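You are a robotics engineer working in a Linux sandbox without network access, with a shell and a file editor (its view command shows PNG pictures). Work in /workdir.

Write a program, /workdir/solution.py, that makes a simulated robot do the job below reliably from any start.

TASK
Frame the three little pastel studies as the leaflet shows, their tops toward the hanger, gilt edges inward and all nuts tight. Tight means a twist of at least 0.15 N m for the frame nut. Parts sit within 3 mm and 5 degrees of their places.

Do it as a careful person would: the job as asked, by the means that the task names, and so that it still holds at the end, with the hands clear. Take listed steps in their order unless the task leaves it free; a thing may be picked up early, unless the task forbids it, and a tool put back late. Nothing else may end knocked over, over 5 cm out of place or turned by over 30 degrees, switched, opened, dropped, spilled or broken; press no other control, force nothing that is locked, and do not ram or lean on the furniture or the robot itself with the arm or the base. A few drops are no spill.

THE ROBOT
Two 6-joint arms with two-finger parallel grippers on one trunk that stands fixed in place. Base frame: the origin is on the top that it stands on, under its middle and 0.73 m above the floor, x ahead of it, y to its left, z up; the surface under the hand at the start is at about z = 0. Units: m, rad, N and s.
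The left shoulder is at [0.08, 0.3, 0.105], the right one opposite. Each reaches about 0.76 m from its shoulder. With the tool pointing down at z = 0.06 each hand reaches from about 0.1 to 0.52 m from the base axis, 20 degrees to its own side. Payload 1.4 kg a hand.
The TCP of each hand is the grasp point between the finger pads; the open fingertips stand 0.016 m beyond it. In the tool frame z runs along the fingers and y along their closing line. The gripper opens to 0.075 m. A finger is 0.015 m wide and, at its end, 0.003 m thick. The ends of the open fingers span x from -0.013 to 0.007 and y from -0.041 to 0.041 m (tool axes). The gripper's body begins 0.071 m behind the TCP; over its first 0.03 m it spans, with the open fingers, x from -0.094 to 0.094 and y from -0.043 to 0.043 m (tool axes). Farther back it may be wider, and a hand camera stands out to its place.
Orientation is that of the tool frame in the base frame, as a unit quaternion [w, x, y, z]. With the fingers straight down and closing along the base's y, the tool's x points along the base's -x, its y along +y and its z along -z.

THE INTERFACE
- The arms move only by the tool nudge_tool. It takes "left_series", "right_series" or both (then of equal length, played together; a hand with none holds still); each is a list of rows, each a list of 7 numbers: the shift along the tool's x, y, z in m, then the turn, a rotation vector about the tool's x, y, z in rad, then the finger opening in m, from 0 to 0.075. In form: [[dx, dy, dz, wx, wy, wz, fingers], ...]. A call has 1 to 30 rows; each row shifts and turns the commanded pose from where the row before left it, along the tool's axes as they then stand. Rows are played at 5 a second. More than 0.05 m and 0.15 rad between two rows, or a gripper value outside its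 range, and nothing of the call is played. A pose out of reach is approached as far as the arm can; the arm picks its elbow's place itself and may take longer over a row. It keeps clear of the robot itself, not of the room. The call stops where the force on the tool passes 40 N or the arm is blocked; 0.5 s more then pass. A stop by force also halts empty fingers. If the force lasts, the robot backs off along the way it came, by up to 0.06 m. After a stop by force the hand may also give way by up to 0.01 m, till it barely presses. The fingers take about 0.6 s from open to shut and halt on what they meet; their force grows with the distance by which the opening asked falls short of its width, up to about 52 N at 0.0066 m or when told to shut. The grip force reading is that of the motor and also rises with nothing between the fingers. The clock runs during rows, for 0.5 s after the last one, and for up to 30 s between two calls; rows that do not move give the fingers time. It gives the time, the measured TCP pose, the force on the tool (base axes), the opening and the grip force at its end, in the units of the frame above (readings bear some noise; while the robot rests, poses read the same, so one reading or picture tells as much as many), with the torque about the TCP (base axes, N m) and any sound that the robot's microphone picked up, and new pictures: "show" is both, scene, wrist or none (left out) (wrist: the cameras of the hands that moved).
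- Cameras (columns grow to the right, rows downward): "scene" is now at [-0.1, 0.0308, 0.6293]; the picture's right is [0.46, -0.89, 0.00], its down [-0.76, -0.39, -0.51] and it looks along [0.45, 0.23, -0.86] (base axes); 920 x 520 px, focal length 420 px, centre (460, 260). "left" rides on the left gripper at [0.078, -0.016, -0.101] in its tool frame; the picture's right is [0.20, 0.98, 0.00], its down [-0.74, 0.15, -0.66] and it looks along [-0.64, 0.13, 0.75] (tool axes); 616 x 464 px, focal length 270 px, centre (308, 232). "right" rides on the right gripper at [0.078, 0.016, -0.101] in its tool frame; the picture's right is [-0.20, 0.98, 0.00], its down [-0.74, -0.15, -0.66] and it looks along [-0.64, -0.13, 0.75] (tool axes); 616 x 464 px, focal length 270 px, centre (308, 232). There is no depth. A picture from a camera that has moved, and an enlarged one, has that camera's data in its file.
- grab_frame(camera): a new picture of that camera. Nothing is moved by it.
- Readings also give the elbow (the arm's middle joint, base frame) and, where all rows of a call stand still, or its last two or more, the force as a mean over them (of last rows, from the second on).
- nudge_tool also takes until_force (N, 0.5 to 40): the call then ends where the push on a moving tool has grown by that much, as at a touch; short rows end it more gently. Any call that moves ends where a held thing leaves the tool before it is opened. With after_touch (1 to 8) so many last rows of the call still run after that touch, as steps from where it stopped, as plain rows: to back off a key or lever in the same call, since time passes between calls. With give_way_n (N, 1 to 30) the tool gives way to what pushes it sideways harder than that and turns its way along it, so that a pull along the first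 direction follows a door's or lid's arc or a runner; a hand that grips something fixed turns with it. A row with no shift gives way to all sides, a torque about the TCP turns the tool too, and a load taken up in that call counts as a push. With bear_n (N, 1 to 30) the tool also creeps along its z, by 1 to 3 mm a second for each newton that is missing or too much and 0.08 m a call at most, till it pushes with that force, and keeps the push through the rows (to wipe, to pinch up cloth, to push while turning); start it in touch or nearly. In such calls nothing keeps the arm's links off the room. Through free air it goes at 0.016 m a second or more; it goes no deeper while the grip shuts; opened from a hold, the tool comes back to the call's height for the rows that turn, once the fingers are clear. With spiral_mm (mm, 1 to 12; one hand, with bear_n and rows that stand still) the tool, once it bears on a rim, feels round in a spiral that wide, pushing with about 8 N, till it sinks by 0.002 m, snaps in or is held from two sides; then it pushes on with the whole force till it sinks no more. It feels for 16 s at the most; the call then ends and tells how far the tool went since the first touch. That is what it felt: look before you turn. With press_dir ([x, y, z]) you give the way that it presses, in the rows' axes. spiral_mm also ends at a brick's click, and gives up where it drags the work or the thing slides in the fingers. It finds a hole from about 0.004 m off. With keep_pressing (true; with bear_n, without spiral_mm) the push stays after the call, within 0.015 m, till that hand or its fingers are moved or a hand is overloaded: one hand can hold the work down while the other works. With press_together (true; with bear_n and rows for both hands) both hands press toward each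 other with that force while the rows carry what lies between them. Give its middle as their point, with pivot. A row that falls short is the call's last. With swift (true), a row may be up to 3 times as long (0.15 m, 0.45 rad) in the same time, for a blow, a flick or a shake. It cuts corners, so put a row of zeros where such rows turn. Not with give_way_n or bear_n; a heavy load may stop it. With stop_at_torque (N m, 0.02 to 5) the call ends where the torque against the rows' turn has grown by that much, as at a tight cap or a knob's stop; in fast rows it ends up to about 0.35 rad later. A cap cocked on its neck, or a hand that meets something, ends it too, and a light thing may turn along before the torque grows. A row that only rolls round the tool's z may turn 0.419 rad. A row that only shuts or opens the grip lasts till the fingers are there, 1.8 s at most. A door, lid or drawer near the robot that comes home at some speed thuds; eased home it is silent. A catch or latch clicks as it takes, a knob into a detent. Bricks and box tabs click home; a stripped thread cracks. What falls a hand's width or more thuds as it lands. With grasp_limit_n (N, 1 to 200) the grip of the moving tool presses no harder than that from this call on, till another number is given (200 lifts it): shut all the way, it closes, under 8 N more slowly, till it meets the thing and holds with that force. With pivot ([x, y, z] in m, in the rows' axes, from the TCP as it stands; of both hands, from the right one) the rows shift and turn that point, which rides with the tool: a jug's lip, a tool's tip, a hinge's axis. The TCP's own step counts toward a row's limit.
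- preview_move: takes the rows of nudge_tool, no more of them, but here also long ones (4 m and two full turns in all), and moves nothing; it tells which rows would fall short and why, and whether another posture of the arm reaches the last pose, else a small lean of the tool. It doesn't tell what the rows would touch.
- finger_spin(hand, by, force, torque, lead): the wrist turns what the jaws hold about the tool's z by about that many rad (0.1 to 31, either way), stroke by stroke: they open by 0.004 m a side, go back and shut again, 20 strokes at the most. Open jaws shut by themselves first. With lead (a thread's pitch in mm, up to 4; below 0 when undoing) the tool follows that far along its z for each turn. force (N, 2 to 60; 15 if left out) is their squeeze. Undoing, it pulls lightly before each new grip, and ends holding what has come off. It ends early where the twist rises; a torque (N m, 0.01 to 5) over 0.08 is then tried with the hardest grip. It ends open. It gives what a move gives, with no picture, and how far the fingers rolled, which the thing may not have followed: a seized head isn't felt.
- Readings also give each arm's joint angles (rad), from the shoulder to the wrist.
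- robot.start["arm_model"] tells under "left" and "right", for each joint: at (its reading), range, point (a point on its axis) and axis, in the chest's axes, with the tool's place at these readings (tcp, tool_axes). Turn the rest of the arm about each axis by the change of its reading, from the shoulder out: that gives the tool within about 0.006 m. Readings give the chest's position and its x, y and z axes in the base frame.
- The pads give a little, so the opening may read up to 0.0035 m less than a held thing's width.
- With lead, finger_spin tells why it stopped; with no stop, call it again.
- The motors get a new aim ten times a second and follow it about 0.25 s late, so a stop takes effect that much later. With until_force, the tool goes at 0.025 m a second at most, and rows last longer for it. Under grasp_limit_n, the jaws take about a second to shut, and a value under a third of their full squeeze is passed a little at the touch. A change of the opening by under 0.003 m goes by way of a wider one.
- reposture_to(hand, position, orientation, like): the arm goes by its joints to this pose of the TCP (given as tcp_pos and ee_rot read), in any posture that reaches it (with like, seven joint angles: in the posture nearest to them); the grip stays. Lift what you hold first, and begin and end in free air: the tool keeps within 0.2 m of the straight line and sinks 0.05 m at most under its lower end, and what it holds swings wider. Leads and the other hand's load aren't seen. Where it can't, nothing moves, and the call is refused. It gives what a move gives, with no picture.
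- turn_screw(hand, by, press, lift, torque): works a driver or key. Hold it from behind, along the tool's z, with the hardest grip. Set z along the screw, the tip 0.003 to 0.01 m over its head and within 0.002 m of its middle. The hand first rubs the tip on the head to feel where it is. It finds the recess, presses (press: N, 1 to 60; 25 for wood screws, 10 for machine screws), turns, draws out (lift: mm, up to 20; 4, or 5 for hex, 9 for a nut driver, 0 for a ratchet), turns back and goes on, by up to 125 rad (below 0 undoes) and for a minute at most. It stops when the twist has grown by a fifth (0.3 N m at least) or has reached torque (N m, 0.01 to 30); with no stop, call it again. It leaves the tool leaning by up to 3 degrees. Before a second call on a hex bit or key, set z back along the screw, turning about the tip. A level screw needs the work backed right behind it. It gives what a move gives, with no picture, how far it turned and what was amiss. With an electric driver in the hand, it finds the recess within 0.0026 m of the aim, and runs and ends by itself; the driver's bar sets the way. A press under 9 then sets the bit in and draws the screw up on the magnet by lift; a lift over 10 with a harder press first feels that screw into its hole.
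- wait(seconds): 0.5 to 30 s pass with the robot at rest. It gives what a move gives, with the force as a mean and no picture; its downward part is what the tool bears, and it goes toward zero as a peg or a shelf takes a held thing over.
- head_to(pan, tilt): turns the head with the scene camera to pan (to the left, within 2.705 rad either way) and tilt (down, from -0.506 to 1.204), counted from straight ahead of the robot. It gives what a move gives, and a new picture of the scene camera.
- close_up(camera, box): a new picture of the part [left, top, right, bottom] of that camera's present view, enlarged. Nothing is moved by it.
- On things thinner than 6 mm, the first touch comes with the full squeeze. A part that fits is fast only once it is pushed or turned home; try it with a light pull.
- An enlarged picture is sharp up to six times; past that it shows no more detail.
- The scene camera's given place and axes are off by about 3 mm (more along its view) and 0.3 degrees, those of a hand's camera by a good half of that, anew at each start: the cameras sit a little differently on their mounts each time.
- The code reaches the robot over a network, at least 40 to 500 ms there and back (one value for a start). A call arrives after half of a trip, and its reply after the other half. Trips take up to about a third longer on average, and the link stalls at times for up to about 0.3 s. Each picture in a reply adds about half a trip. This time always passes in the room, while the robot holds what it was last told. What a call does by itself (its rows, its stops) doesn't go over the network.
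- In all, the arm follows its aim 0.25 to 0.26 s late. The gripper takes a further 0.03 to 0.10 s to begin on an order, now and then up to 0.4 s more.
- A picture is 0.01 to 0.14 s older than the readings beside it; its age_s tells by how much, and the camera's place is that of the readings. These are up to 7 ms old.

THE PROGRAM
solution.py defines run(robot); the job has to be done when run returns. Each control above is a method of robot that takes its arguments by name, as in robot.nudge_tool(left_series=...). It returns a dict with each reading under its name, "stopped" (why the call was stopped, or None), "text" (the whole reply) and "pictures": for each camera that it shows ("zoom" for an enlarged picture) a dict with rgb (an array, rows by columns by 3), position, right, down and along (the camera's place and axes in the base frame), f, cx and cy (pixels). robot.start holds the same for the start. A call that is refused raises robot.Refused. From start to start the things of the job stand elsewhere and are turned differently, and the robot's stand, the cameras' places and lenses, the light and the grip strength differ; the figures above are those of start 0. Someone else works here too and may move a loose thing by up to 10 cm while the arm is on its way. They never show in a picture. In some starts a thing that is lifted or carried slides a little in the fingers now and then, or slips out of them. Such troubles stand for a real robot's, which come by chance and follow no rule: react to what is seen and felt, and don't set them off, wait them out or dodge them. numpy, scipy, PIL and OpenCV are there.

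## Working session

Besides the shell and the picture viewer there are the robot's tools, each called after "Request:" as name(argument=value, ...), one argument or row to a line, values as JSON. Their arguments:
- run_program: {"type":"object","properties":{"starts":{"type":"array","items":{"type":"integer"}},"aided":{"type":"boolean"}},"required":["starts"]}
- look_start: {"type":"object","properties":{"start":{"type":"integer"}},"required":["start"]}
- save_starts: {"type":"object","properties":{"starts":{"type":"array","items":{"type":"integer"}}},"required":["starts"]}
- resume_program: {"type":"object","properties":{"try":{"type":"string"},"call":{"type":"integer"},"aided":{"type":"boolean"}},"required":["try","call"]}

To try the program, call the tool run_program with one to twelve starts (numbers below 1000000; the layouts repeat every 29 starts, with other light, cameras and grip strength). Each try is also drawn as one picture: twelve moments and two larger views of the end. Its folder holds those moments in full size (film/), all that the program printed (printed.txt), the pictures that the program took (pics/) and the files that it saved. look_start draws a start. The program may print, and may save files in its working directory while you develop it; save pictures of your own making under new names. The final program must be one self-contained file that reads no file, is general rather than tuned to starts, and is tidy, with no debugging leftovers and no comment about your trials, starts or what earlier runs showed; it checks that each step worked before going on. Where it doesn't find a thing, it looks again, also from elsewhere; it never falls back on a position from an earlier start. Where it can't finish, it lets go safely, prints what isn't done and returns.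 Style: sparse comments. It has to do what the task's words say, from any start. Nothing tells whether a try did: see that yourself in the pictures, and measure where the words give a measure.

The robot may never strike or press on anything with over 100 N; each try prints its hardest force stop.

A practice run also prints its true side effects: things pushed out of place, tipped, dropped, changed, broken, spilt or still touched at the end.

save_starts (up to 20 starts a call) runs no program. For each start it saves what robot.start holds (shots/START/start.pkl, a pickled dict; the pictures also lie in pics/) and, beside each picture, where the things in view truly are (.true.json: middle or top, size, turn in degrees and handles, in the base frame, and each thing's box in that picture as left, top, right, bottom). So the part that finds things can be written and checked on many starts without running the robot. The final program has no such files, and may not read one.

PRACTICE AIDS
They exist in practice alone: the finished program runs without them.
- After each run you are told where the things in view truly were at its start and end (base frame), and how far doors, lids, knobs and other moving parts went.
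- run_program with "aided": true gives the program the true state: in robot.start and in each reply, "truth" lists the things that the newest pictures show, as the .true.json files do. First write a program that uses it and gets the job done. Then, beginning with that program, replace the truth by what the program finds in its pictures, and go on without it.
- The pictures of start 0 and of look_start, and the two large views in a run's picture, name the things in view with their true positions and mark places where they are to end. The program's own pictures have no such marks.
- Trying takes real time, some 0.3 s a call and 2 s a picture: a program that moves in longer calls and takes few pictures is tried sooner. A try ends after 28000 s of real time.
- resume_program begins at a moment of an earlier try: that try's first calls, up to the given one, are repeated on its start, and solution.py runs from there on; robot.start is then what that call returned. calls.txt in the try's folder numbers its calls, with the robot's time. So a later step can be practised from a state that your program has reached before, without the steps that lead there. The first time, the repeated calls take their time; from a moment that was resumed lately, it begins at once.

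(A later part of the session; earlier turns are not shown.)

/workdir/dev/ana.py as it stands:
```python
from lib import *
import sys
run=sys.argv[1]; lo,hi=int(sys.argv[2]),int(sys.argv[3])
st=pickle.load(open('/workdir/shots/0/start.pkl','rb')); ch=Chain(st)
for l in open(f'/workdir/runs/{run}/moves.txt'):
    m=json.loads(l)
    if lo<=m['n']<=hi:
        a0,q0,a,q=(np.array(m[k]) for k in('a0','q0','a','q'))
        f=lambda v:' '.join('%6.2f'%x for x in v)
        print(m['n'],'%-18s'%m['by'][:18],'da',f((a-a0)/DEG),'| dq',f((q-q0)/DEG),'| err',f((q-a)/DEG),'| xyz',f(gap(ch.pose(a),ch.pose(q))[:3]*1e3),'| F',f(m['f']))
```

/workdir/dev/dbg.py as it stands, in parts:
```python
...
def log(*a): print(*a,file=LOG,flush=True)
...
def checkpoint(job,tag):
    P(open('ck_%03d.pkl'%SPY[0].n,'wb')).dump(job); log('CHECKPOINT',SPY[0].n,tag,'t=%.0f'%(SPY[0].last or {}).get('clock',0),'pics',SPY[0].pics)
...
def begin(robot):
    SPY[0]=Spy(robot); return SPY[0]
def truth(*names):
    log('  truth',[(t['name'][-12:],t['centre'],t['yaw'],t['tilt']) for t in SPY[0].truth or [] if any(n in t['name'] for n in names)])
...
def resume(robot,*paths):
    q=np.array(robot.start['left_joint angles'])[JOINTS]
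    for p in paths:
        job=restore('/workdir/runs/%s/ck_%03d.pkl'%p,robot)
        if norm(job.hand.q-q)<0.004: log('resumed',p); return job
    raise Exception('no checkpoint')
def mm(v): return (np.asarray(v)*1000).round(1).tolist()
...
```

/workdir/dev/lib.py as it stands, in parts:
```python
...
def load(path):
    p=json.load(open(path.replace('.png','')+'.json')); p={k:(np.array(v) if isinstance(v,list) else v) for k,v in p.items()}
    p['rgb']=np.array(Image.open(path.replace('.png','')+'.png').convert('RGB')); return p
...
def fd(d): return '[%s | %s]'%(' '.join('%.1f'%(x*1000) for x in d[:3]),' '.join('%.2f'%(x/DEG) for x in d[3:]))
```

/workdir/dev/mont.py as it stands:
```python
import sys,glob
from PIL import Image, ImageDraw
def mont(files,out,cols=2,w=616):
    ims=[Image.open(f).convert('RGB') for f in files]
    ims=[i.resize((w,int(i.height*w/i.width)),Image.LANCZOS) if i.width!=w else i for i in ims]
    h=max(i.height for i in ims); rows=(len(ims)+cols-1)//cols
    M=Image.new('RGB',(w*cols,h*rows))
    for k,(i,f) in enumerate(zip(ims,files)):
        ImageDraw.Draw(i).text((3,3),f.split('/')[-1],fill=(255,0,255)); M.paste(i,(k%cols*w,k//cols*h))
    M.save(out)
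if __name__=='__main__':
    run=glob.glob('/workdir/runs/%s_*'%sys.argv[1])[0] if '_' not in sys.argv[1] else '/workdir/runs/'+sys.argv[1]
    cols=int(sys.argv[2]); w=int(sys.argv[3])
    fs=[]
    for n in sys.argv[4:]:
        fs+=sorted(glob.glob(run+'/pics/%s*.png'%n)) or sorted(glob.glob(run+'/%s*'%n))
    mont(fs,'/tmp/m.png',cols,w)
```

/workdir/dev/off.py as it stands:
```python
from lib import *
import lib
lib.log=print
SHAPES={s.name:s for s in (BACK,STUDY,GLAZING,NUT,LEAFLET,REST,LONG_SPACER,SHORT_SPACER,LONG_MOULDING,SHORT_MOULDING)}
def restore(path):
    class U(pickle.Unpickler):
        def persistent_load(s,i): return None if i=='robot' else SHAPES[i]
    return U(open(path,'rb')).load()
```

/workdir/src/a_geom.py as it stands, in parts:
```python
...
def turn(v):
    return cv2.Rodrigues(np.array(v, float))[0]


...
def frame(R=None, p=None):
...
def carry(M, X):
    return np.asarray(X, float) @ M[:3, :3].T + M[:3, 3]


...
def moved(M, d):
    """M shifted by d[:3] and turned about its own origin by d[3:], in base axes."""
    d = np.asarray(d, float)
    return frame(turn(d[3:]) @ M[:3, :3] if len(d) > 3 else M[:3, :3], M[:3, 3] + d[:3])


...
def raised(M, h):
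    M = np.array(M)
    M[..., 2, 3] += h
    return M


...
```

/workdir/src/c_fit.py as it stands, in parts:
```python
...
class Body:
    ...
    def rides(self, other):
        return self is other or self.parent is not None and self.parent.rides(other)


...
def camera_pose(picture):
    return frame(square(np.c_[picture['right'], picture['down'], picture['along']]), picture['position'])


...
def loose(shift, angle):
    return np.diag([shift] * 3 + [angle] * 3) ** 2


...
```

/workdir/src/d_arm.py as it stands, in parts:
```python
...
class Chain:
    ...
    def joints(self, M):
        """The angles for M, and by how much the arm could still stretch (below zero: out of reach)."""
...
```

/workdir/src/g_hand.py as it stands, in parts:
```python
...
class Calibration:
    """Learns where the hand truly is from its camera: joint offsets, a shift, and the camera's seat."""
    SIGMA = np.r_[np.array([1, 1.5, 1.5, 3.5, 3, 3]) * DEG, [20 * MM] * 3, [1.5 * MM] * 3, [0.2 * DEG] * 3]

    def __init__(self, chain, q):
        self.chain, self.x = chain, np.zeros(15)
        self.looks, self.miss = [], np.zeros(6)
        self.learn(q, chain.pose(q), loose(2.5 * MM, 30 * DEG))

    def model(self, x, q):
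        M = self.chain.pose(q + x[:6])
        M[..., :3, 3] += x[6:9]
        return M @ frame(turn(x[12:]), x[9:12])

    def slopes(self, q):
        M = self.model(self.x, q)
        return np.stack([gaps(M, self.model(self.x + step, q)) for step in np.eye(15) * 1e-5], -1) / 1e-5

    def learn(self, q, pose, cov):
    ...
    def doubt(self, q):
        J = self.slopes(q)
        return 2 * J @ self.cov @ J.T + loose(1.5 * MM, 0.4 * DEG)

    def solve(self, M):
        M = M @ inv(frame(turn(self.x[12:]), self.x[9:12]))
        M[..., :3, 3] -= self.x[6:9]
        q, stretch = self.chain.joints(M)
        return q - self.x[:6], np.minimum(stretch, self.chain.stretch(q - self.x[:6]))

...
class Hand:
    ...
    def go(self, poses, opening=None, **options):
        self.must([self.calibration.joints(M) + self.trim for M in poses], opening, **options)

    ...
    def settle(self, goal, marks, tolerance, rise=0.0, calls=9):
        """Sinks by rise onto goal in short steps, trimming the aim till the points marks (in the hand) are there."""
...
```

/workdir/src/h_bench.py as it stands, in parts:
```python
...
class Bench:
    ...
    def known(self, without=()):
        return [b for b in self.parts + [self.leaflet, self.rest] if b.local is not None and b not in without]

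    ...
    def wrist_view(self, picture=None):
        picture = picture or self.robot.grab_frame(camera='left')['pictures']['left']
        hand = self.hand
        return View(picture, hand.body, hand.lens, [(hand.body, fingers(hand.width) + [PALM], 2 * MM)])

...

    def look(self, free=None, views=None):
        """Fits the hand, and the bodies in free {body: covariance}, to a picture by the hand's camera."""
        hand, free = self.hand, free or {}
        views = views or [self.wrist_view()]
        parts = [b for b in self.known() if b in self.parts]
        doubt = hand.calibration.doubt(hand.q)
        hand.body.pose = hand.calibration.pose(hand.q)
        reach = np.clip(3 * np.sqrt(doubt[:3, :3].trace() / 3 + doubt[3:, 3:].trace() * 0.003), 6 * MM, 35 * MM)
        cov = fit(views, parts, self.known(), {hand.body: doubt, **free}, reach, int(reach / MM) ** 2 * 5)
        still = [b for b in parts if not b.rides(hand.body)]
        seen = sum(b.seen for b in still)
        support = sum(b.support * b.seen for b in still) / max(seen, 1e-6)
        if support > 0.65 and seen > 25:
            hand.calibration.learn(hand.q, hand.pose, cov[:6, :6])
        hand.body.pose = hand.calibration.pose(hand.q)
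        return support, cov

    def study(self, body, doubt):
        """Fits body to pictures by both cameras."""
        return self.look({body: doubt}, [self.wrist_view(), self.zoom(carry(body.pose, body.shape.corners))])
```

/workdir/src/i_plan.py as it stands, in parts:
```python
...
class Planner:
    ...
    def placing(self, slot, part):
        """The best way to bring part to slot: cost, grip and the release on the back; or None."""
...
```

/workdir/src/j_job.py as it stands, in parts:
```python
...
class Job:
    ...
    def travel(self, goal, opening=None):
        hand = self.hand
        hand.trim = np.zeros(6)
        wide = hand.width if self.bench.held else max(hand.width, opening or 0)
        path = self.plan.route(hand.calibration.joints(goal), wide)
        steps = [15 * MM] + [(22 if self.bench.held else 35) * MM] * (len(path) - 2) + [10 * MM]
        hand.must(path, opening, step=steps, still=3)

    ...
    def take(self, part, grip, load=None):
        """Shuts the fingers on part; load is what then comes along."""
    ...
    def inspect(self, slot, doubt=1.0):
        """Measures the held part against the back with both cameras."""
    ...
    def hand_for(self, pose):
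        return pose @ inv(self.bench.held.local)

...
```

```bash
cd /workdir && ls runs/ && ls runs/016_start6 | head -80 && cat runs/016_start6/log.txt | cut -c1-250 | head -70
```

```text
002_start1
004_start0
005_start0
006_start0
007_start6
007_start7
007_start9
008_start11
008_start14
008_start2
008_start20
008_start23
008_start27
008_start3
008_start5
009_start5
009_start6
010_start6
011_start6
012_start0
012_start6
013_start0
013_start14
013_start6
014_start6
015_start6
016_start6
calls.txt
ck_135.pkl
f123_0.jpg
f123_1.jpg
f131_0.jpg
f131_1.jpg
f135_0.jpg
f135_1.jpg
f143_0.jpg
f143_1.jpg
f150_0.jpg
f150_1.jpg
f159_0.jpg
f159_1.jpg
f165_0.jpg
f165_1.jpg
f174_0.jpg
f174_1.jpg
f180_0.jpg
f180_1.jpg
f189_0.jpg
f189_1.jpg
f196_0.jpg
f196_1.jpg
f205_0.jpg
f205_1.jpg
f212_0.jpg
f212_1.jpg
f218_0.jpg
f218_1.jpg
f225_0.jpg
f225_1.jpg
f234_0.jpg
f234_1.jpg
f241_0.jpg
f241_1.jpg
f250_0.jpg
f250_1.jpg
f257_0.jpg
f257_1.jpg
f265_0.jpg
f265_1.jpg
f272_0.jpg
f272_1.jpg
film
film.png
log.txt
moves.txt
pics
printed.txt
solution.py
resumed ('013_start6', 120)
 fit#123 look reach 6 bbac:1.00/202 lspa:1.00/150 lspa:1.00/23 hhil:0.89/145 bbir:0.93/107 ppea:0.95/31 ggla:0.99/44 nnut:0.66/36 nnut:0.27/11
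      hand moved [-0.8 -0.7 1.6 | 0.04 0.06 -0.07] sd [0.2 0.1 0.2 | 0.10 0.09 0.05] [566.8 274.4 56.4 | yaw -3.51 lean 165.72]
      long spacer moved [0.1 -0.1 0.0 | -0.00 0.00 -0.04] sd [0.2 0.1 0.0 | 0.00 0.00 0.06] [582.0 273.4 9.0 | yaw 177.80 lean 0.00]
around long spacer [0.6 -0.0 0.1 | -0.20 -0.36 -0.05]
grip long spacer 0.019 [2.2 -0.4 2.3 | -0.04 -0.72 -0.01]
 fit#131 look reach 6 bbac:1.00/190 lspa:0.98/97 hhil:0.89/131 bbir:0.92/100 ppea:0.96/31 ggla:0.95/55 nnut:0.65/36 nnut:0.28/11
      hand moved [-1.8 0.8 -0.9 | -0.05 0.21 -0.03] sd [0.3 0.1 0.2 | 0.15 0.09 0.08] [579.8 273.9 31.3 | yaw -2.75 lean 164.49]
      long spacer moved [0.7 -0.8 0.0 | -0.00 0.01 -0.05] sd [0.3 0.2 0.2 | 0.10 0.10 0.10] [582.8 272.5 9.0 | yaw 177.74 lean 0.01]
 fit#135 look reach 6 bbac:0.87/344 lspa:0.73/96 lspa:0.00/11 hhil:0.80/137 bbir:0.79/154 ppea:0.92/98 ggla:0.74/39 nnut:0.71/27 nnut:0.82/26
      hand moved [-4.6 1.0 4.7 | -1.05 -1.10 -0.27] sd [0.3 0.2 0.5 | 0.16 0.11 0.10] [516.4 225.8 106.2 | yaw -11.33 lean 164.28]
      back moved [-0.1 0.0 -0.0 | 0.00 0.00 -0.03] sd [0.1 0.0 0.0 | 0.00 0.00 0.03] [520.5 154.2 9.0 | yaw -2.21 lean 0.01]
      long spacer moved [-0.2 0.0 -0.1 | -0.03 -0.25 -0.02] sd [0.4 0.2 0.3 | 0.29 0.23 0.12] [519.2 224.0 83.9 | yaw 177.46 lean 1.24]
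hover [[-4.0, 1.1, 15.8], [-3.9, 2.5, 14.0]]
  truth [('long spacer', [0.755, 0.298, 0.018], 178.0, 0), ('long spacer', [0.529, 0.219, 0.093], 178.0, 0)]
CHECKPOINT 135 hover t=0 pics 6
 fit#143 look reach 6 bbac:0.85/319 lspa:0.69/91 lspa:0.99/9 hhil:0.75/138 bbir:0.88/154 ppea:0.80/98 ggla:0.79/40 nnut:0.73/23 nnut:0.81/26
      hand moved [-1.0 1.9 -4.1 | 0.75 -0.92 -0.30] sd [0.2 0.2 0.3 | 0.11 0.09 0.09] [520.3 225.0 92.7 | yaw 5.90 lean 163.28]
      back moved [0.0 -0.1 0.0 | -0.00 0.00 -0.02] sd [0.1 0.0 0.0 | 0.00 0.00 0.03] [520.5 154.1 9.0 | yaw -2.23 lean 0.01]
      long spacer moved [-0.0 -0.1 0.0 | 0.01 -0.04 -0.09] sd [0.4 0.2 0.3 | 0.29 0.23 0.13] [523.5 224.0 70.5 | yaw 177.50 lean 1.94]
0 plain 0 0 aligned [[0.3, 1.3, 4.6], [0.5, 2.5, -1.7]]
   settled [[-0.8, 0.2, 3.8], [-0.8, -0.0, 4.7]] [ 0.09  0.44  0.    0.43 -0.3   0.22]
   read    [[3.3, -0.3, 2.9], [3.3, -0.6, -0.6]] [ 2.4 -0.7  4. ]
 fit#150 look reach 6 bbac:0.86/295 lspa:0.69/92 lspa:0.63/11 hhil:0.73/136 bbir:0.87/154 ppea:0.82/95 ggla:0.80/40 nnut:0.71/22 nnut:0.81/24
      hand moved [-1.1 -1.7 0.1 | 0.33 -0.08 0.32] sd [0.2 0.2 0.3 | 0.12 0.10 0.09] [522.4 221.4 92.5 | yaw -1.05 lean 163.88]
      back moved [-0.0 0.0 0.0 | -0.00 0.00 -0.03] sd [0.1 0.0 0.0 | 0.00 0.00 0.03] [520.5 154.2 9.0 | yaw -2.26 lean 0.01]
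      long spacer moved [-0.4 -0.2 0.3 | -0.04 -0.17 -0.13] sd [0.6 0.3 0.6 | 0.55 0.39 0.17] [525.0 219.8 70.6 | yaw 178.03 lean 1.07]
   seen    [[1.9, -1.6, 3.9], [1.8, -2.9, -0.7]] 0.6936200635907227
  truth [('long spacer', [0.755, 0.298, 0.018], 178.0, 0), ('long spacer', [0.533, 0.214, 0.079], 179.0, 1)]
 fit#159 look reach 6 bbac:0.87/313 lspa:0.70/93 lspa:0.72/9 hhil:0.75/136 bbir:0.85/154 ppea:0.82/97 ggla:0.80/40 nnut:0.72/25 nnut:0.82/26
      hand moved [-0.0 -0.3 -0.3 | -0.01 0.10 -0.11] sd [0.3 0.2 0.4 | 0.12 0.10 0.09] [521.4 223.5 95.0 | yaw -3.11 lean 164.87]
      back moved [0.0 0.0 0.0 | -0.00 0.00 0.02] sd [0.1 0.0 0.0 | 0.00 0.00 0.03] [520.5 154.2 9.0 | yaw -2.24 lean 0.01]
      long spacer moved [-0.2 -0.0 0.0 | -0.03 -0.15 -0.02] sd [0.4 0.2 0.3 | 0.29 0.23 0.14] [523.4 221.9 73.0 | yaw 177.50 lean 0.25]
1 wig 0 0 aligned [[0.2, -0.8, 4.5], [0.3, 0.3, 3.6]]
   settled [[0.2, -0.5, 4.6], [0.2, -0.4, 3.4]] [ 0.08  0.16 -0.71  1.03  0.63  0.06]
   read    [[3.1, 1.4, 3.9], [3.1, 0.4, -1.0]] [ 4.3 -0.9  2.9]
 fit#165 look reach 6 bbac:0.86/300 lspa:0.71/93 lspa:0.78/9 hhil:0.75/139 bbir:0.84/155 ppea:0.84/93 ggla:0.80/40 nnut:0.70/25 nnut:0.83/26
      hand moved [0.0 -0.0 0.3 | -0.02 -0.01 -0.07] sd [0.2 0.2 0.4 | 0.12 0.10 0.09] [523.9 224.6 92.7 | yaw -0.51 lean 163.94]
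      back moved [0.0 0.0 0.0 | -0.00 0.00 -0.01] sd [0.1 0.0 0.0 | 0.00 0.00 0.03] [520.5 154.2 9.0 | yaw -2.25 lean 0.01]
      long spacer moved [-0.2 -0.1 0.3 | -0.07 -0.12 -0.02] sd [0.6 0.3 0.6 | 0.55 0.40 0.18] [526.0 223.0 71.0 | yaw 177.90 lean 1.28]
   seen    [[2.9, 1.2, 4.8], [2.9, 0.5, -0.8]] 0.708037651074521
  truth [('long spacer', [0.755, 0.298, 0.018], 178.0, 0), ('long spacer', [0.534, 0.217, 0.079], 178.0, 1)]
 fit#174 look reach 6 bbac:0.88/329 lspa:0.71/94 lspa:0.83/8 hhil:0.74/138 bbir:0.86/154 ppea:0.83/96 ggla:0.80/40 nnut:0.72/25 nnut:0.81/26
      hand moved [0.1 0.6 -1.0 | 0.02 -0.01 0.10] sd [0.2 0.2 0.3 | 0.12 0.10 0.09] [521.6 224.6 96.2 | yaw -2.21 lean 165.03]
      back moved [0.0 -0.0 0.0 | -0.00 -0.00 0.00] sd [0.1 0.0 0.0 | 0.00 0.00 0.03] [520.5 154.2 9.0 | yaw -2.24 lean 0.01]
      long spacer moved [-0.1 0.0 -0.0 | -0.05 -0.15 0.05] sd [0.4 0.2 0.3 | 0.29 0.23 0.14] [523.3 222.9 74.4 | yaw 177.84 lean 0.37]
2 plain 0 0 aligned [[0.1, 1.0, 6.1], [0.1, 0.6, 4.7]]
   settled [[-0.0, 0.0, 3.6], [-0.0, 0.0, 2.6]] [ 0.27  0.17 -0.51  0.49  0.31  0.13]
   read    [[2.3, -0.8, 3.1], [2.4, -0.7, -2.3]] [ 3.8 -0.6  3. ]
 fit#180 look reach 6 bbac:0.88/296 lspa:0.71/91 lspa:0.64/8 hhil:0.76/138 bbir:0.86/154 ppea:0.85/94 ggla:0.74/40 nnut:0.71/23 nnut:0.80/26
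      hand moved [-0.5 0.8 1.6 | 0.32 0.16 0.54] sd [0.3 0.2 0.4 | 0.13 0.11 0.09] [523.1 223.9 92.7 | yaw 0.41 lean 164.29]
      back moved [-0.0 -0.0 0.0 | -0.00 0.00 -0.01] sd [0.1 0.0 0.0 | 0.00 0.00 0.03] [520.5 154.2 9.0 | yaw -2.25 lean 0.01]
      long spacer moved [-0.6 -0.3 0.1 | -0.09 -0.34 -0.27] sd [0.6 0.3 0.6 | 0.55 0.39 0.19] [524.4 222.0 71.1 | yaw 178.02 lean 1.42]
   seen    [[1.3, 0.5, 5.2], [1.3, -0.7, -1.0]] 0.7105814066602218
  truth [('long spacer', [0.755, 0.298, 0.018], 178.0, 0), ('long spacer', [0.534, 0.217, 0.078], 178.0, 0)]
 fit#189 look reach 6 bbac:0.89/301 lspa:0.68/92 hhil:0.77/137 bbir:0.78/154 ppea:0.83/96 ggla:0.83/40 nnut:0.72/23 nnut:0.82/26
      hand moved [-1.0 -0.6 0.6 | 0.01 0.16 0.43] sd [0.3 0.2 0.4 | 0.14 0.09 0.08] [522.4 223.6 95.6 | yaw 0.84 lean 165.82]
      back moved [0.0 0.0 0.0 | -0.00 -0.00 -0.00] sd [0.1 0.0 0.0 | 0.00 0.00 0.03] [520.5 154.2 9.0 | yaw -2.25 lean 0.01]
      long spacer moved [-0.3 -0.2 -0.2 | -0.01 -0.23 -0.16] sd [0.4 0.2 0.3 | 0.29 0.23 0.16] [522.9 221.6 73.7 | yaw 178.01 lean 0.13]
3 wig 1.5 0 aligned [[-0.3, 0.0, 5.0], [-0.3, -1.1, 4.5]]
   settled [[1.7, -0.3, 4.5], [1.7, -0.3, 4.6]] [ 0.    0.08  0.09  0.17  0.28 -0.11]
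   read    [[6.0, -1.0, 4.1], [6.1, -0.8, -3.1]] [ 4.1 -0.9  3.1]
 fit#196 look reach 6 bbac:0.88/298 lspa:0.70/95 lspa:0.45/15 hhil:0.76/140 bbir:0.78/154 ppea:0.89/87 ggla:0.79/40 nnut:0.71/22 nnut:0.81/25
      hand moved [-0.1 -0.7 1.7 | 0.45 0.04 -0.06] sd [0.2 0.2 0.4 | 0.12 0.10 0.09] [528.1 222.7 92.9 | yaw 0.71 lean 164.34]
      back moved [0.0 0.0 -0.0 | 0.00 0.00 0.00] sd [0.1 0.0 0.0 | 0.00 0.00 0.03] [520.5 154.2 9.0 | yaw -2.25 lean 0.01]
      long spacer moved [-0.9 -0.2 -0.2 | -0.14 -0.45 -0.29] sd [0.6 0.3 0.6 | 0.55 0.40 0.20] [528.2 220.5 70.9 | yaw 177.35 lean 2.05]
   seen    [[4.9, -2.5, 6.4], [5.1, -0.7, -2.5]] 0.6966228461750094
  truth [('long spacer', [0.755, 0.298, 0.018], 178.0, 0), ('long spacer', [0.539, 0.216, 0.077], 178.0, 1)]
 fit#205 look reach 6 bbac:0.87/312 lspa:0.68/96 hhil:0.77/138 bbir:0.79/154 ppea:0.85/96 ggla:0.79/40 nnut:0.71/25 nnut:0.82/26
      hand moved [-0.3 0.1 0.1 | 0.19 0.10 0.26] sd [0.3 0.2 0.4 | 0.13 0.09 0.08] [521.5 224.0 96.8 | yaw 2.77 lean 166.47]
```

View /workdir/start0/pics/000_scene.png

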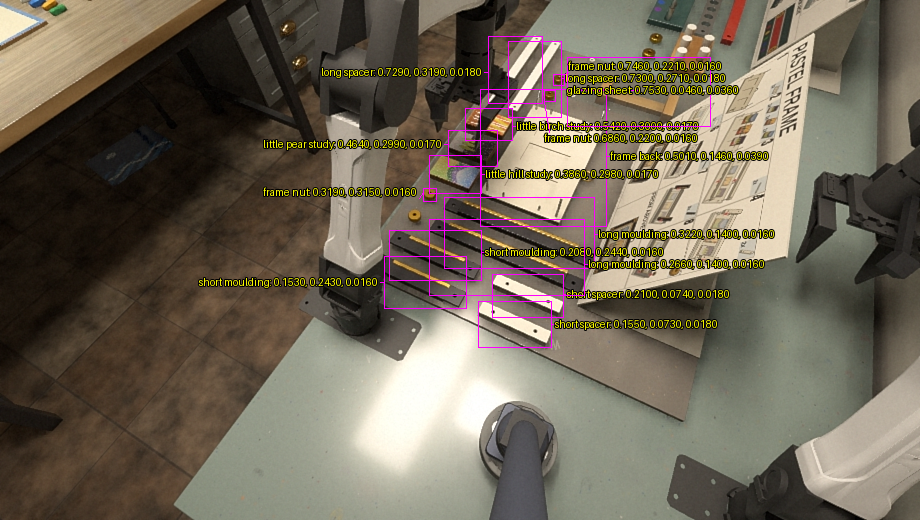

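```bash
cd /workdir && python3 dev/mont.py 016_start6 2 800 f131 f135
```

```text
(no output)
```

View /tmp/m.png

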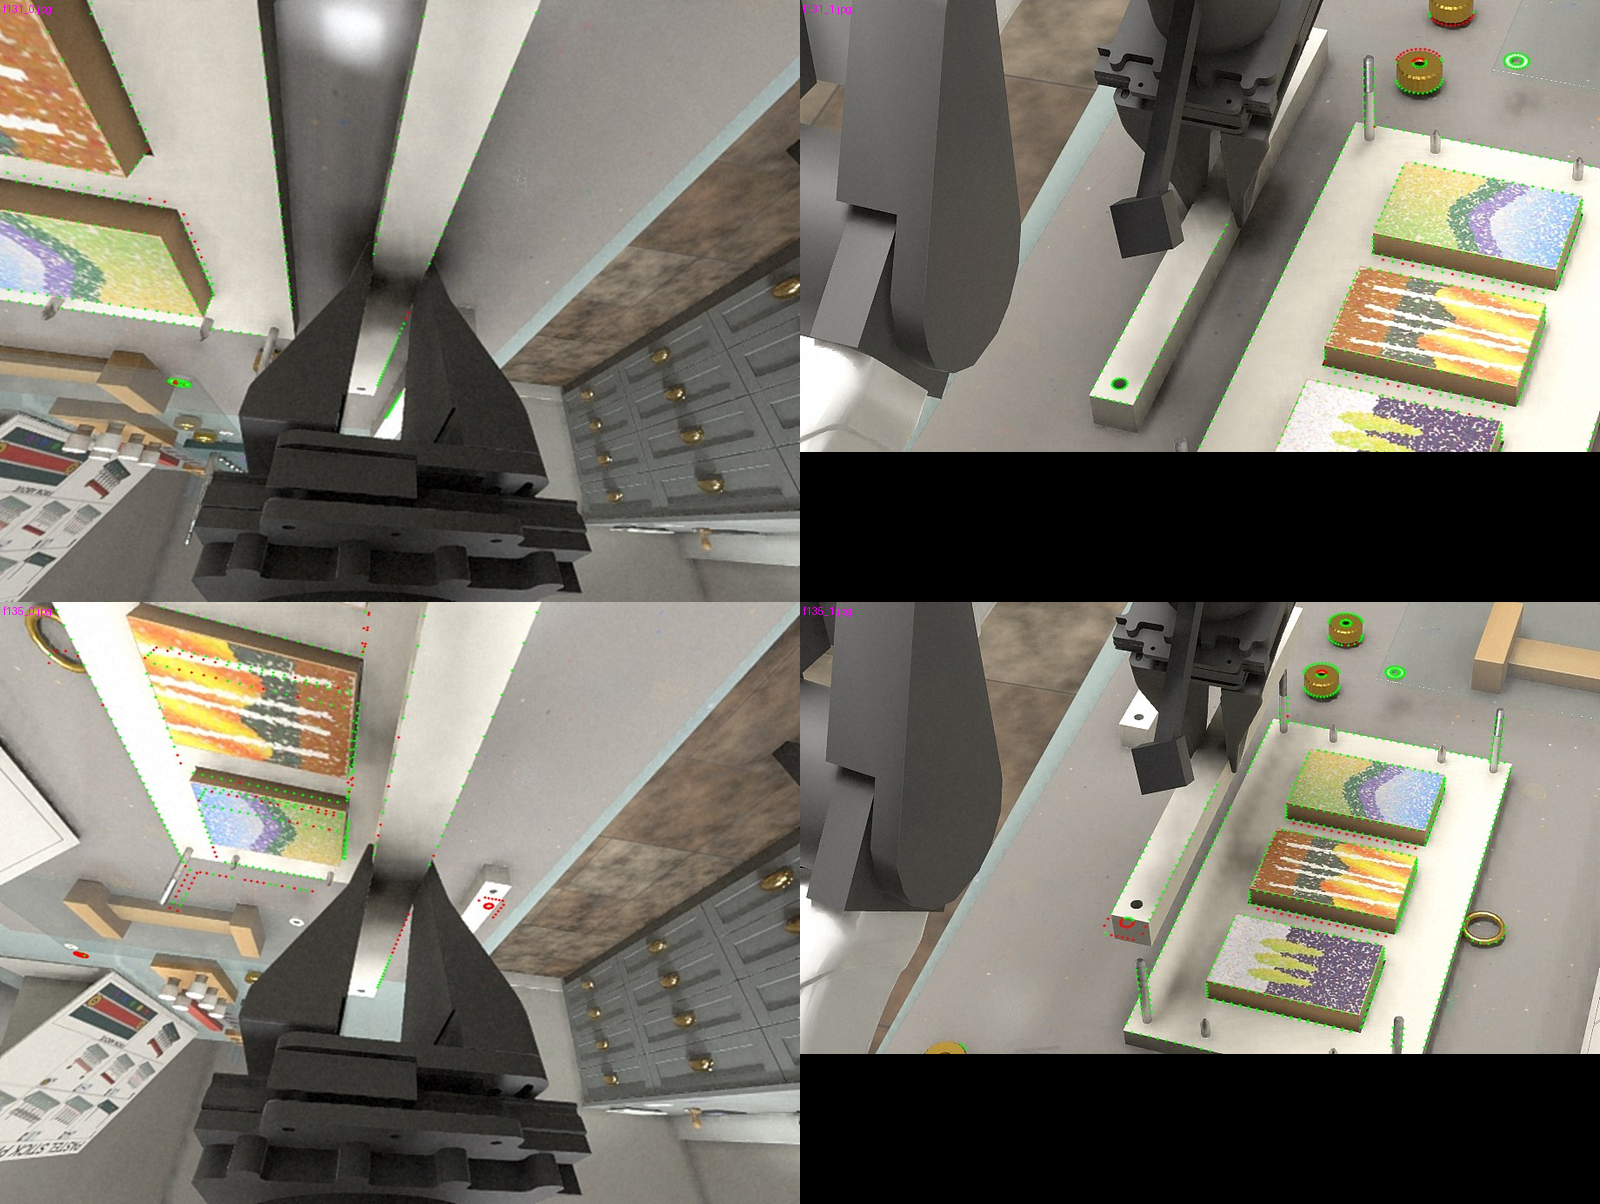

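```bash
cd /workdir && ls runs/016_start6/pics | head -20; cat runs/016_start6/pics/$(ls runs/016_start6/pics | grep json | head -1); head -30 runs/016_start6/calls.txt | cut -c1-160; cat dev/t_e.py; cd dev; python3 ana.py 016_start6 120 150
```

```text
140_zoom.json
140_zoom.png
142_left.json
142_left.png
143_zoom.json
143_zoom.png
151_left.json
151_left.png
152_zoom.json
152_zoom.png
155_left.json
155_left.png
156_zoom.json
156_zoom.png
164_left.json
164_left.png
165_zoom.json
165_zoom.png
172_left.json
172_left.png
{"position": [-0.0843, 0.0194, 0.6429], "right": [0.2475, -0.9689, 0.0], "down": [-0.7277, -0.1859, -0.6602], "along": [0.6397, 0.1634, -0.7511], "f": 2297.9, "cx": 680.5, "cy": 540.4, "age_s": 0.054}1 2.6 s nudge_tool
2 3.8 s head_to
3 3.9 s close_up
4 4.0 s close_up
5 4.1 s close_up
6 17.8 s nudge_tool
7 17.9 s grab_frame
8 21.2 s nudge_tool
9 21.3 s grab_frame
10 24.5 s nudge_tool
11 24.6 s grab_frame
12 27.9 s nudge_tool
13 28.0 s grab_frame
14 34.4 s nudge_tool
15 34.4 s grab_frame
16 34.5 s close_up
17 36.5 s nudge_tool
18 37.2 s nudge_tool
19 38.0 s nudge_tool
20 39.5 s nudge_tool
21 40.5 s nudge_tool
22 43.0 s nudge_tool
23 43.0 s grab_frame
24 43.2 s close_up
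25 44.2 s nudge_tool
26 45.0 s nudge_tool
27 45.7 s nudge_tool
28 46.5 s nudge_tool
29 46.6 s grab_frame
30 46.7 s close_up
from lib import *
E=[]
for s in range(29):
    st=pickle.load(open(f'../shots/{s}/start.pkl','rb'))
    t=json.load(open(f'../shots/{s}/pics/000_scene.true.json'))['things']
    sp=sorted([x['centre'] for x in t if x['name']=='long spacer'],key=lambda c:c[1]); ss=sorted([x['centre'] for x in t if x['name']=='short spacer'])
    v=np.array(sp[0])-np.array(ss[0]); yaw=np.arctan2(v[1],v[0])-np.arctan2(0.271-0.073,0.73-0.155)+0.95*DEG
    for x in t: x['yaw']=round(x['yaw']/90)*90+yaw/DEG
    B=truth_bodies(t)
    off=inv(qpose(st))@camera_pose(st['pictures']['left'])
    p=st['pictures']['left']; R0=qpose(st); tool=Body(None,R0.copy())
    v=View(p,tool,off,[(tool,fingers(0.075)+[PALM],1.5*MM)])
    fit([v],B,B,{tool:(R0,loose(4*MM,4*DEG))},35*MM,6000)
    sup=sum(b.support*b.seen for b in B)/sum(b.seen for b in B)
    d=gap(R0,tool.pose); E.append(d)
    print(s,fd(d),'%.2f'%sup,'readz %.0f'%(R0[2,3]*1000))
print(fd(np.mean(E,0)),fd(np.std(E,0)))
121 travel/reach_for   da  -0.92  41.39 -61.69  30.18  -1.51  -1.08 | dq  -0.77  40.75 -60.11  29.50  -1.35  -1.17 | err  -0.19  -0.50   2.24  -1.10  -0.26  -0.15 | xyz  -3.52   1.32  -6.62 | F  -9.80   0.00  -3.30
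124 go/reach_for       da  -0.12   2.35   2.34  -4.75  -0.06  -0.08 | dq   0.12   2.74   0.07  -3.38   0.16   0.11 | err   0.05  -0.11  -0.03   0.28  -0.04   0.04 | xyz  -0.96  -0.51   0.82 | F  -1.60   0.00   1.30
125 settle/reach_for   da   0.00  -0.03   0.50  -0.48   0.00   0.00 | dq   0.02   0.20  -0.22  -0.15  -0.02  -0.03 | err   0.07   0.12  -0.76   0.60  -0.06   0.00 | xyz   0.39  -0.81   2.42 | F   2.70  -0.30   0.90
126 settle/reach_for   da  -0.04  -0.09   0.95  -0.83   0.03  -0.00 | dq  -0.11   0.26   1.06  -0.69  -0.14  -0.05 | err  -0.00   0.47  -0.64   0.75  -0.22  -0.05 | xyz  -1.00  -0.50  -1.44 | F   6.00  -1.10   3.30
127 settle/reach_for   da   0.03  -0.24   0.11  -0.23   0.11   0.03 | dq  -0.03  -0.40   0.72  -0.61   0.03   0.08 | err  -0.06   0.31  -0.03   0.37  -0.31   0.00 | xyz  -1.76  -0.21  -2.98 | F  -4.20  -0.30   0.20
128 settle/reach_for   da   0.04  -0.00  -0.32   0.14   0.09  -0.02 | dq   0.01  -0.34   0.08  -0.43  -0.04  -0.09 | err  -0.09  -0.02   0.37  -0.19  -0.44  -0.07 | xyz  -0.71  -0.34  -1.60 | F  -7.00   0.60  -0.90
129 grip/take          da   0.00   0.00   0.00   0.00   0.00   0.00 | dq   0.09   0.07  -0.59   0.18   0.21   0.08 | err  -0.00   0.05  -0.23  -0.01  -0.23   0.01 | xyz   0.89  -0.74   0.80 | F  11.50  -0.70   3.60
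132 go/run             da   0.06   0.17  -3.50   2.84   0.13   0.05 | dq   0.07   0.55  -4.26   3.42  -0.17   0.01 | err   0.00   0.43  -0.99   0.57  -0.53  -0.04 | xyz   0.97  -1.61   0.94 | F  15.00  -0.80   1.80
133 travel/run         da   7.03 -14.81  11.26   4.05   1.58   6.83 | dq   6.72 -14.06  11.15   4.34   1.73   6.61 | err  -0.30   1.18  -1.10   0.86  -0.38  -0.26 | xyz   0.91   1.43  -4.35 | F  10.20  -2.10   4.00
136 settle/run         da   0.31   2.88  -2.11   0.75   0.91   0.36 | dq   0.19   1.05  -0.06  -0.81   0.79   0.36 | err  -0.42  -0.65   0.94  -0.71  -0.50  -0.26 | xyz  -0.13   2.35   0.85 | F   4.60  -0.90   2.40
137 settle/run         da   0.25   0.30   0.04  -0.09   0.30   0.15 | dq   0.13   0.72  -0.81   0.26   0.04  -0.04 | err  -0.55  -0.24   0.10  -0.36  -0.76  -0.45 | xyz   1.58   2.44   1.65 | F  -0.10   0.50   1.60
138 settle/run         da   0.18  -0.09   0.28  -0.04   0.28   0.18 | dq   0.11   0.09  -0.03  -0.06   0.23   0.11 | err  -0.62  -0.06  -0.21  -0.38  -0.81  -0.52 | xyz   2.87   2.65   1.82 | F -11.10   3.00  -4.20
139 settle/run         da   0.11  -0.15   0.30  -0.00   0.14   0.11 | dq   0.06  -0.24   0.35  -0.33   0.02   0.17 | err  -0.66  -0.15  -0.16  -0.71  -0.93  -0.46 | xyz   4.04   2.41   2.59 | F   2.60  -0.50   2.10
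140 settle/run         da   0.07  -0.00   0.09   0.20   0.13   0.01 | dq   0.31  -0.12   0.28  -0.22   0.77   0.03 | err  -0.42  -0.27   0.03  -1.12  -0.29  -0.44 | xyz   5.02   2.01   2.99 | F   5.10  -0.90   2.90
141 settle/run         da  -0.12   0.07  -0.08   0.33  -0.34  -0.01 | dq   0.05  -0.10   0.15   0.07   0.07   0.16 | err  -0.25  -0.44   0.25  -1.38   0.12  -0.27 | xyz   5.17   1.58   3.38 | F   0.90   0.70   0.80
144 settle/run         da  -0.29   1.72  -3.54   2.87  -1.21   0.35 | dq  -0.29   1.35  -2.89   2.91  -1.08   0.29 | err  -0.25  -0.80   0.90  -1.33   0.25  -0.33 | xyz   2.83   2.56   2.83 | F -12.80   2.60  -4.90
145 settle/run         da  -0.06   0.27  -0.46   0.09  -0.23  -0.01 | dq  -0.06   0.58  -1.24   0.72  -0.42  -0.05 | err  -0.25  -0.50   0.12  -0.71   0.06  -0.37 | xyz   2.92   2.00   3.94 | F   6.70  -1.90   3.30
146 settle/run         da  -0.03  -0.07   0.29  -0.34   0.02   0.02 | dq   0.21  -0.01   0.14  -0.07   0.28   0.20 | err  -0.02  -0.43  -0.03  -0.43   0.33  -0.20 | xyz   2.07   0.83   3.96 | F   3.80   0.10   4.20
147 settle/run         da  -0.15  -0.07   0.20  -0.30  -0.15  -0.09 | dq  -0.20  -0.05   0.16  -0.17  -0.12  -0.08 | err  -0.07  -0.41  -0.07  -0.30   0.35  -0.19 | xyz   1.79   1.37   3.92 | F  -4.60   2.10  -1.50
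148 go/run             da  -0.03  -0.54   3.00  -2.63  -0.08  -0.06 | dq  -0.09  -0.35   1.36  -2.04  -0.15  -0.03 | err  -0.12  -0.22  -1.72   0.29   0.28  -0.15 | xyz   5.46   0.84  10.51 | F   2.40  -0.70   4.00
```

```bash
cd /workdir && df -h . | tail -1; du -sh runs; ls runs/016_start6/pics | wc -l; cat > dev/t_f.py <<'E'
from off import *
job=restore('/workdir/runs/016_start6/ck_135.pkl'); b=job.bench; h=b.hand; cal=h.calibration
print('x',(cal.x[:6]/DEG).round(2),cal.x[6:12]*1e3,cal.x[12:]/DEG)
for q,pose,W in cal.looks:
    qq=cal.chain.joints(frame(None,-cal.x[6:9])@pose@inv(frame(turn(cal.x[12:]),cal.x[9:12])))[0]
    print((q/DEG).round(1),'pitch %.0f'%(180-q[1:4].sum()/DEG),((qq-q)/DEG).round(2),fd(gap(cal.model(cal.x,q),pose)))
print()
for f in sorted(glob.glob('/workdir/runs/016_start6/pics/*_left.png'))[:12]:
    pic=load(f); v=b.wrist_view(pic)
    q0=h.chain.joints(camera_pose(pic)@inv(h.lens))[0]
    h.body.pose=cal.model(cal.x,q0); J=cal.slopes(q0)[:,:6]; D=loose(2*MM,0.5*DEG)+J@np.diag(np.array([.5,2,2,3,1,1])*DEG)**2@J.T
    ps=[p for p in b.parts if not p.rides(h.body)]
    t0=time.time()
    fit([v],ps,b.known(),{h.body:D},30*MM,5000)
    q=cal.solve(h.pose)[0]
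    sup=sum(p.support*p.seen for p in ps)/sum(p.seen for p in ps)
    print(f[-12:],(q0/DEG).round(1),'true-read',((q-q0+cal.x[:6])/DEG).round(2),fd(gap(cal.model(cal.x,q0),h.pose)),'sup %.2f'%sup,'%.2fs'%(time.time()-t0))
E
cd dev && python3 t_f.py
```

```text
/dev/vda        252G  2.6G   79G   4% /
835M	runs
86
x [-0.89  0.77 -2.35 10.04 -0.91  0.74] [ 30.0789   4.1871 -17.9865   0.5043   1.0502  -4.1062] [ 0.0346  0.0795 -0.0176]
[ 0.4 25.5 78.4 76.7 89.7  0.4] pitch -1 [ 0.9  -6.99  6.56  0.35  0.03  0.88] [1.4 -7.1 -1.1 | 0.88 -8.55 -1.72]
[ 0.4 25.5 78.4 76.7 89.7  0.4] pitch -1 [-0.74  0.88 -2.71  9.86 -0.86  1.08] [2.2 -0.9 0.3 | 0.10 -0.43 0.19]
[15.2  8.  94.3 70.2 90.9 13.6] pitch 8 [-1.19  1.5  -3.06 10.25 -1.07  0.56] [2.6 0.4 -0.4 | -0.10 0.27 0.13]
[ 26.2  -2.1 105.   68.9  90.9 -55.1] pitch 8 [-1.16  0.9  -2.23  9.62 -1.02  0.6 ] [1.5 0.3 -1.2 | -0.17 -0.11 0.14]
[17.5 18.4 82.3 46.6 97.8 14.2] pitch 33 [-0.91  1.64 -3.77 10.83 -1.15  0.37] [2.4 -1.0 0.8 | 0.01 0.30 -0.41]
[ 9.   9.8 92.2 69.4 91.3 87.1] pitch 9 [-0.77  0.92 -2.39  9.82 -0.6   0.83] [1.2 0.0 -0.9 | 0.29 -0.15 -0.03]
[  8.   28.5  80.7  62.2  90.8 -85.6] pitch 9 [-0.93  0.49 -2.1   9.86 -0.96  0.88] [-0.3 0.1 0.7 | -0.08 -0.20 0.18]
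[ 27.9  31.9  76.5  65.6  87.  -66.1] pitch 6 [-1.22  0.54 -1.94  9.63 -0.82  0.62] [1.1 2.3 -0.3 | -0.03 -0.25 0.21]
[ 27.9  32.1  78.1  64.1  86.6 -66.1] pitch 6 [-1.09  0.49 -1.95  9.66 -0.85  0.74] [0.6 1.4 0.1 | -0.07 -0.26 0.20]
[ 26.8  31.4  73.4  68.6  86.6 -67.5] pitch 7 [-0.87  0.73 -2.15  9.61 -0.8   0.76] [1.0 -0.3 -0.7 | -0.02 -0.29 0.00]
[-12.2  16.  101.7  57.2  81.5  73.4] pitch 5 [-0.39  0.33 -2.13  9.95 -0.48  1.17] [-0.4 -1.8 0.9 | 0.49 -0.13 -0.09]
[ 9.2 49.6 52.  61.6 79.3 95.8] pitch 17 [-1.15 -0.38 -0.11  9.1  -0.94  0.51] [-3.2 2.7 -0.8 | 0.01 0.10 0.04]
[ 9.5 51.2 49.5 61.2 79.6 96.4] pitch 18 [-1.23 -0.99  1.15  8.35 -1.01  0.46] [-4.1 3.4 -1.2 | -0.06 -0.00 0.05]
[ 9.3 51.6 48.5 61.6 78.9 95.6] pitch 18 [-1.   -1.18  1.41  8.29 -0.87  0.66] [-4.9 1.9 -1.0 | 0.05 0.04 0.05]
[ 9.1 51.7 48.5 61.5 78.6 95.6] pitch 18 [-0.88 -1.16  1.2   8.5  -0.88  0.65] [-5.3 0.8 -0.3 | 0.05 0.06 -0.09]
[ 7.8 48.8 46.3 65.6 78.  95.1] pitch 19 [-0.78 -1.11  1.34  8.2  -0.82  0.71] [-4.5 -0.2 -1.4 | 0.09 -0.05 -0.11]
[  7.4  41.6  60.7  63.7  90.9 -86.1] pitch 14 [-0.75  0.23 -1.39  9.45 -0.97  0.93] [-1.3 -1.2 -0.2 | -0.10 -0.15 0.05]
[ 25.   42.9  59.   65.9  89.9 -68.9] pitch 12 [-1.02  0.52 -1.58  9.69 -0.72  0.78] [-0.8 2.1 -1.4 | 0.24 0.09 0.19]
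[ 26.1  35.5  72.7  52.8  92.4 -67.8] pitch 19 [-1.14  0.78 -2.12  9.9  -0.89  0.59] [0.4 2.1 -1.2 | 0.09 0.09 0.11]
[ 26.   30.8  75.   53.8  92.6 -68.1] pitch 20 [-0.84  0.89 -2.41  9.96 -0.79  0.78] [0.5 -0.3 -0.5 | 0.09 -0.06 0.01]
[ 5.8 45.6 54.  47.  91.6  1.6] pitch 33 [-0.81  0.71 -2.32 10.2  -0.95  0.67] [-0.8 -0.7 0.2 | -0.00 0.13 -0.16]
[  5.6  14.7 109.1  22.7  92.5   1.9] pitch 33 [-0.89  0.79 -2.63 10.47 -0.98  0.66] [-0.2 -0.1 0.9 | -0.02 0.17 -0.10]
[  5.3   9.3 115.5  22.   92.4   1.7] pitch 33 [-0.83  0.79 -2.47 10.26 -0.94  0.76] [-0.3 -0.5 0.3 | -0.03 0.12 -0.05]
[  5.2   4.8 114.1  28.1  92.4   1.8] pitch 33 [-0.83  0.97 -2.67 10.33 -0.92  0.69] [0.3 -0.4 0.3 | 0.02 0.17 -0.11]
[ 4.4 45.6 54.  57.6 91.1  0.6] pitch 23 [-0.78  0.88 -2.86 10.51 -0.84  0.77] [-0.2 -0.7 1.4 | 0.07 0.07 -0.05]
[ 4.5 48.1 55.1 52.5 91.3  0.7] pitch 24 [-0.89  0.47 -1.94 10.21 -0.93  0.66] [-2.1 0.1 0.4 | 0.02 0.28 -0.08]
[11.3 34.6 62.  60.3 92.8  7.3] pitch 23 [-1.21 -2.05  1.06  8.39 -1.9   0.32] [-5.9 1.0 5.0 | -1.02 -0.87 -0.34]

142_left.png [ 4.5 45.5 53.6 57.7 91.2  0.7] true-read [-0.8   0.76 -2.26 10.18 -0.87  0.75] [-0.9 -0.6 -0.4 | 0.04 0.21 -0.07] sup 0.95 0.13s
151_left.png [ 4.5 48.2 54.8 52.7 91.3  0.7] true-read [-0.87  0.28 -1.54  9.9  -0.95  0.7 ] [-2.2 -0.1 0.2 | -0.02 0.18 -0.07] sup 0.93 0.19s
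155_left.png [11.3 34.7 61.8 60.4 92.8  7.3] true-read [-1.06  1.16 -4.5  10.16 -0.89  0.72] [7.2 0.1 7.2 | -0.28 -1.62 0.15] sup 0.90 0.24s
164_left.png [12.2 36.1 61.6 59.3 94.7  8. ] true-read [-1.22  1.33 -3.29 10.49 -1.    0.52] [1.9 2.1 0.1 | -0.02 0.09 0.10] sup 0.89 0.27s
172_left.png [11.8 37.4 59.5 60.4 93.4  8.5] true-read [-0.94  1.28 -3.35 10.65 -0.89  0.54] [1.1 0.4 0.6 | 0.09 0.12 -0.14] sup 0.90 0.22s
181_left.png [11.4 38.3 57.4 62.5 92.7  7.7] true-read [-0.95  1.26 -3.04 10.38 -0.97  0.55] [1.1 0.3 -0.6 | 0.01 0.14 -0.13] sup 0.90 0.34s
188_left.png [11.4 37.8 58.7 60.9 93.4  8. ] true-read [-0.95  1.15 -2.96 10.34 -0.98  0.58] [1.0 0.3 -0.2 | -0.01 0.09 -0.11] sup 0.89 0.29s
198_left.png [11.4 38.8 56.1 63.6 93.   7.9] true-read [-1.04  1.25 -2.98 10.35 -1.02  0.56] [1.1 0.8 -0.8 | -0.03 0.17 -0.05] sup 0.90 0.38s
204_left.png [11.6 37.9 58.8 60.8 93.   8. ] true-read [-1.17  1.12 -2.89 10.31 -0.98  0.57] [1.1 2.0 -0.2 | -0.01 0.10 0.10] sup 0.89 0.29s
214_left.png [11.4 39.9 54.8 64.1 92.7  7.7] true-read [-0.99  1.12 -2.83 10.31 -0.96  0.51] [0.6 0.7 -0.5 | 0.02 0.15 -0.13] sup 0.90 0.17s
222_left.png [11.3 39.  57.5 60.6 92.5  7.2] true-read [-0.96  0.93 -2.61 10.14 -0.93  0.71] [0.6 0.4 -0.0 | -0.01 0.00 0.04] sup 0.89 0.21s
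231_left.png [11.1 40.2 54.4 64.6 92.3  7.7] true-read [-1.    1.   -2.67 10.23 -0.99  0.57] [0.4 0.7 -0.4 | -0.02 0.12 -0.07] sup 0.89 0.20s
```

```bash
cd /workdir && python3 - <<'E'
import re
p='src/g_hand.py'; s=open(p).read()
s=s.replace("""[1.5 * MM] * 3, [0.2 * DEG] * 3]
""","""[1.5 * MM] * 3, [0.2 * DEG] * 3]
    PLAY = np.array([0.3, 0.6, 1.3, 0.9, 0.5, 0.7]) * DEG
""")
s=s.replace("""        return 2 * J @ self.cov @ J.T + loose(1.5 * MM, 0.4 * DEG)
""","""        return 2 * J @ self.cov @ J.T + J[:, :6] * self.PLAY ** 2 @ J[:, :6].T + loose(1.2 * MM, 0.3 * DEG)
""")
open(p,'w').write(s)
p='src/h_bench.py'; s=open(p).read()
a=s.index("    def look(self"); b=s.index("    def study(self")
s=s[:a]+'''    def look(self, free=None, views=None):
        """Fits the hand, and the bodies in free {body: covariance}, to views; the first is by the hand's camera."""
        hand, free = self.hand, free or {}
        views = views or [self.wrist_view()]
        parts = [b for b in self.known() if b in self.parts]
        still = [b for b in parts if not b.rides(hand.body)]
        doubt = hand.calibration.doubt(hand.q)
        hand.body.pose = hand.calibration.pose(hand.q)
        reach = min(3.5 * np.sqrt(doubt[:3, :3].trace() / 3 + doubt[3:, 3:].trace() * 0.003), 35 * MM)
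        cov = fit(views[:1], still, self.known(), {hand.body: doubt}, reach, int(reach / MM) ** 2 * 6)
        if free:
            doubt = 25 * cov + loose(1 * MM, 0.3 * DEG)
            spread = max(np.sqrt(c[0, 0] + c[5, 5] * b.shape.size[0] ** 2 / 4) for b, c in free.items())
            reach = np.clip(2.5 * spread, 4 * MM, 30 * MM)
            cov = fit(views, parts, self.known(), {hand.body: doubt, **free}, reach, int(reach / MM) ** 2 * 10)
        seen = sum(b.seen for b in still)
        support = sum(b.support * b.seen for b in still) / max(seen, 1e-6)
        if support > 0.65 and seen > 25:
            hand.calibration.learn(hand.q, hand.pose, cov[:6, :6])
        hand.body.pose = hand.calibration.pose(hand.q)
        return support, cov

'''+s[b:]
open(p,'w').write(s)
E
cat > solution.py <<'E'
import sys; sys.path.insert(0,'/workdir/dev')
from dbg import *
def run(robot):
    robot=begin(robot); job=resume(robot,('013_start6',120),('013_start14',153),('013_start0',124)); b=job.bench; h=b.hand; cal=h.calibration
    slot=job.slots[4]; part=min((p for p in b.parts if p.shape is LONG_SPACER),key=lambda p:p.pose[0,3])
    c,grip,place=job.plan.placing(slot,part)
    job.take(part,grip); h.go([raised(h.pose,12*MM)],step=8*MM)
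    at=lambda hh,d=np.zeros(6): job.hand_for(moved(raised(b.back.pose@place,slot.entry+hh*MM),d))
    def off(): return mm(carry(part.pose,part.shape.holes)-carry(raised(b.back.pose@place,slot.entry),part.shape.holes))
    job.travel(at(14)); job.inspect(slot); log('hover',off()); truth('long spacer'); checkpoint(job,'hover')
    for trial,(kind,amp) in enumerate([('plain',0),('wig',3),('wig',4.5),('plain',0),('wig',3),('wig',4.5),('wig',4.5),('wig',6)]):
        d=np.zeros(6)
        marks=carry(part.local,part.shape.holes)
        h.settle(at(5,d),marks,0.7*MM,4*MM,5); log('   read   ',off()); job.inspect(slot); log(trial,kind,amp,'aligned',off())
        h.settle(at(4,d),marks,0.7*MM,0,3); log('   settled',off(),(h.trim/DEG).round(2))
        if kind=='plain': h.go([at(-5,d)],step=2*MM)
        else:
            path=[at(4-8*min(k/5,1),d+np.r_[np.cos(k*0.9),np.sin(k*0.9),0,0,0,0]*amp*min(max(k-3,0)/18,1,(28-k)/4)*MM) for k in range(1,29)]
            h.go(path,step=20*MM)
        log('   read   ',off(),h.force); job.inspect(slot,2); log('   seen   ',off(),part.support); truth('long spacer')
        h.go([at(12)],step=4*MM,still=2); h.trim*=0
E
```

```text
(no output)
```

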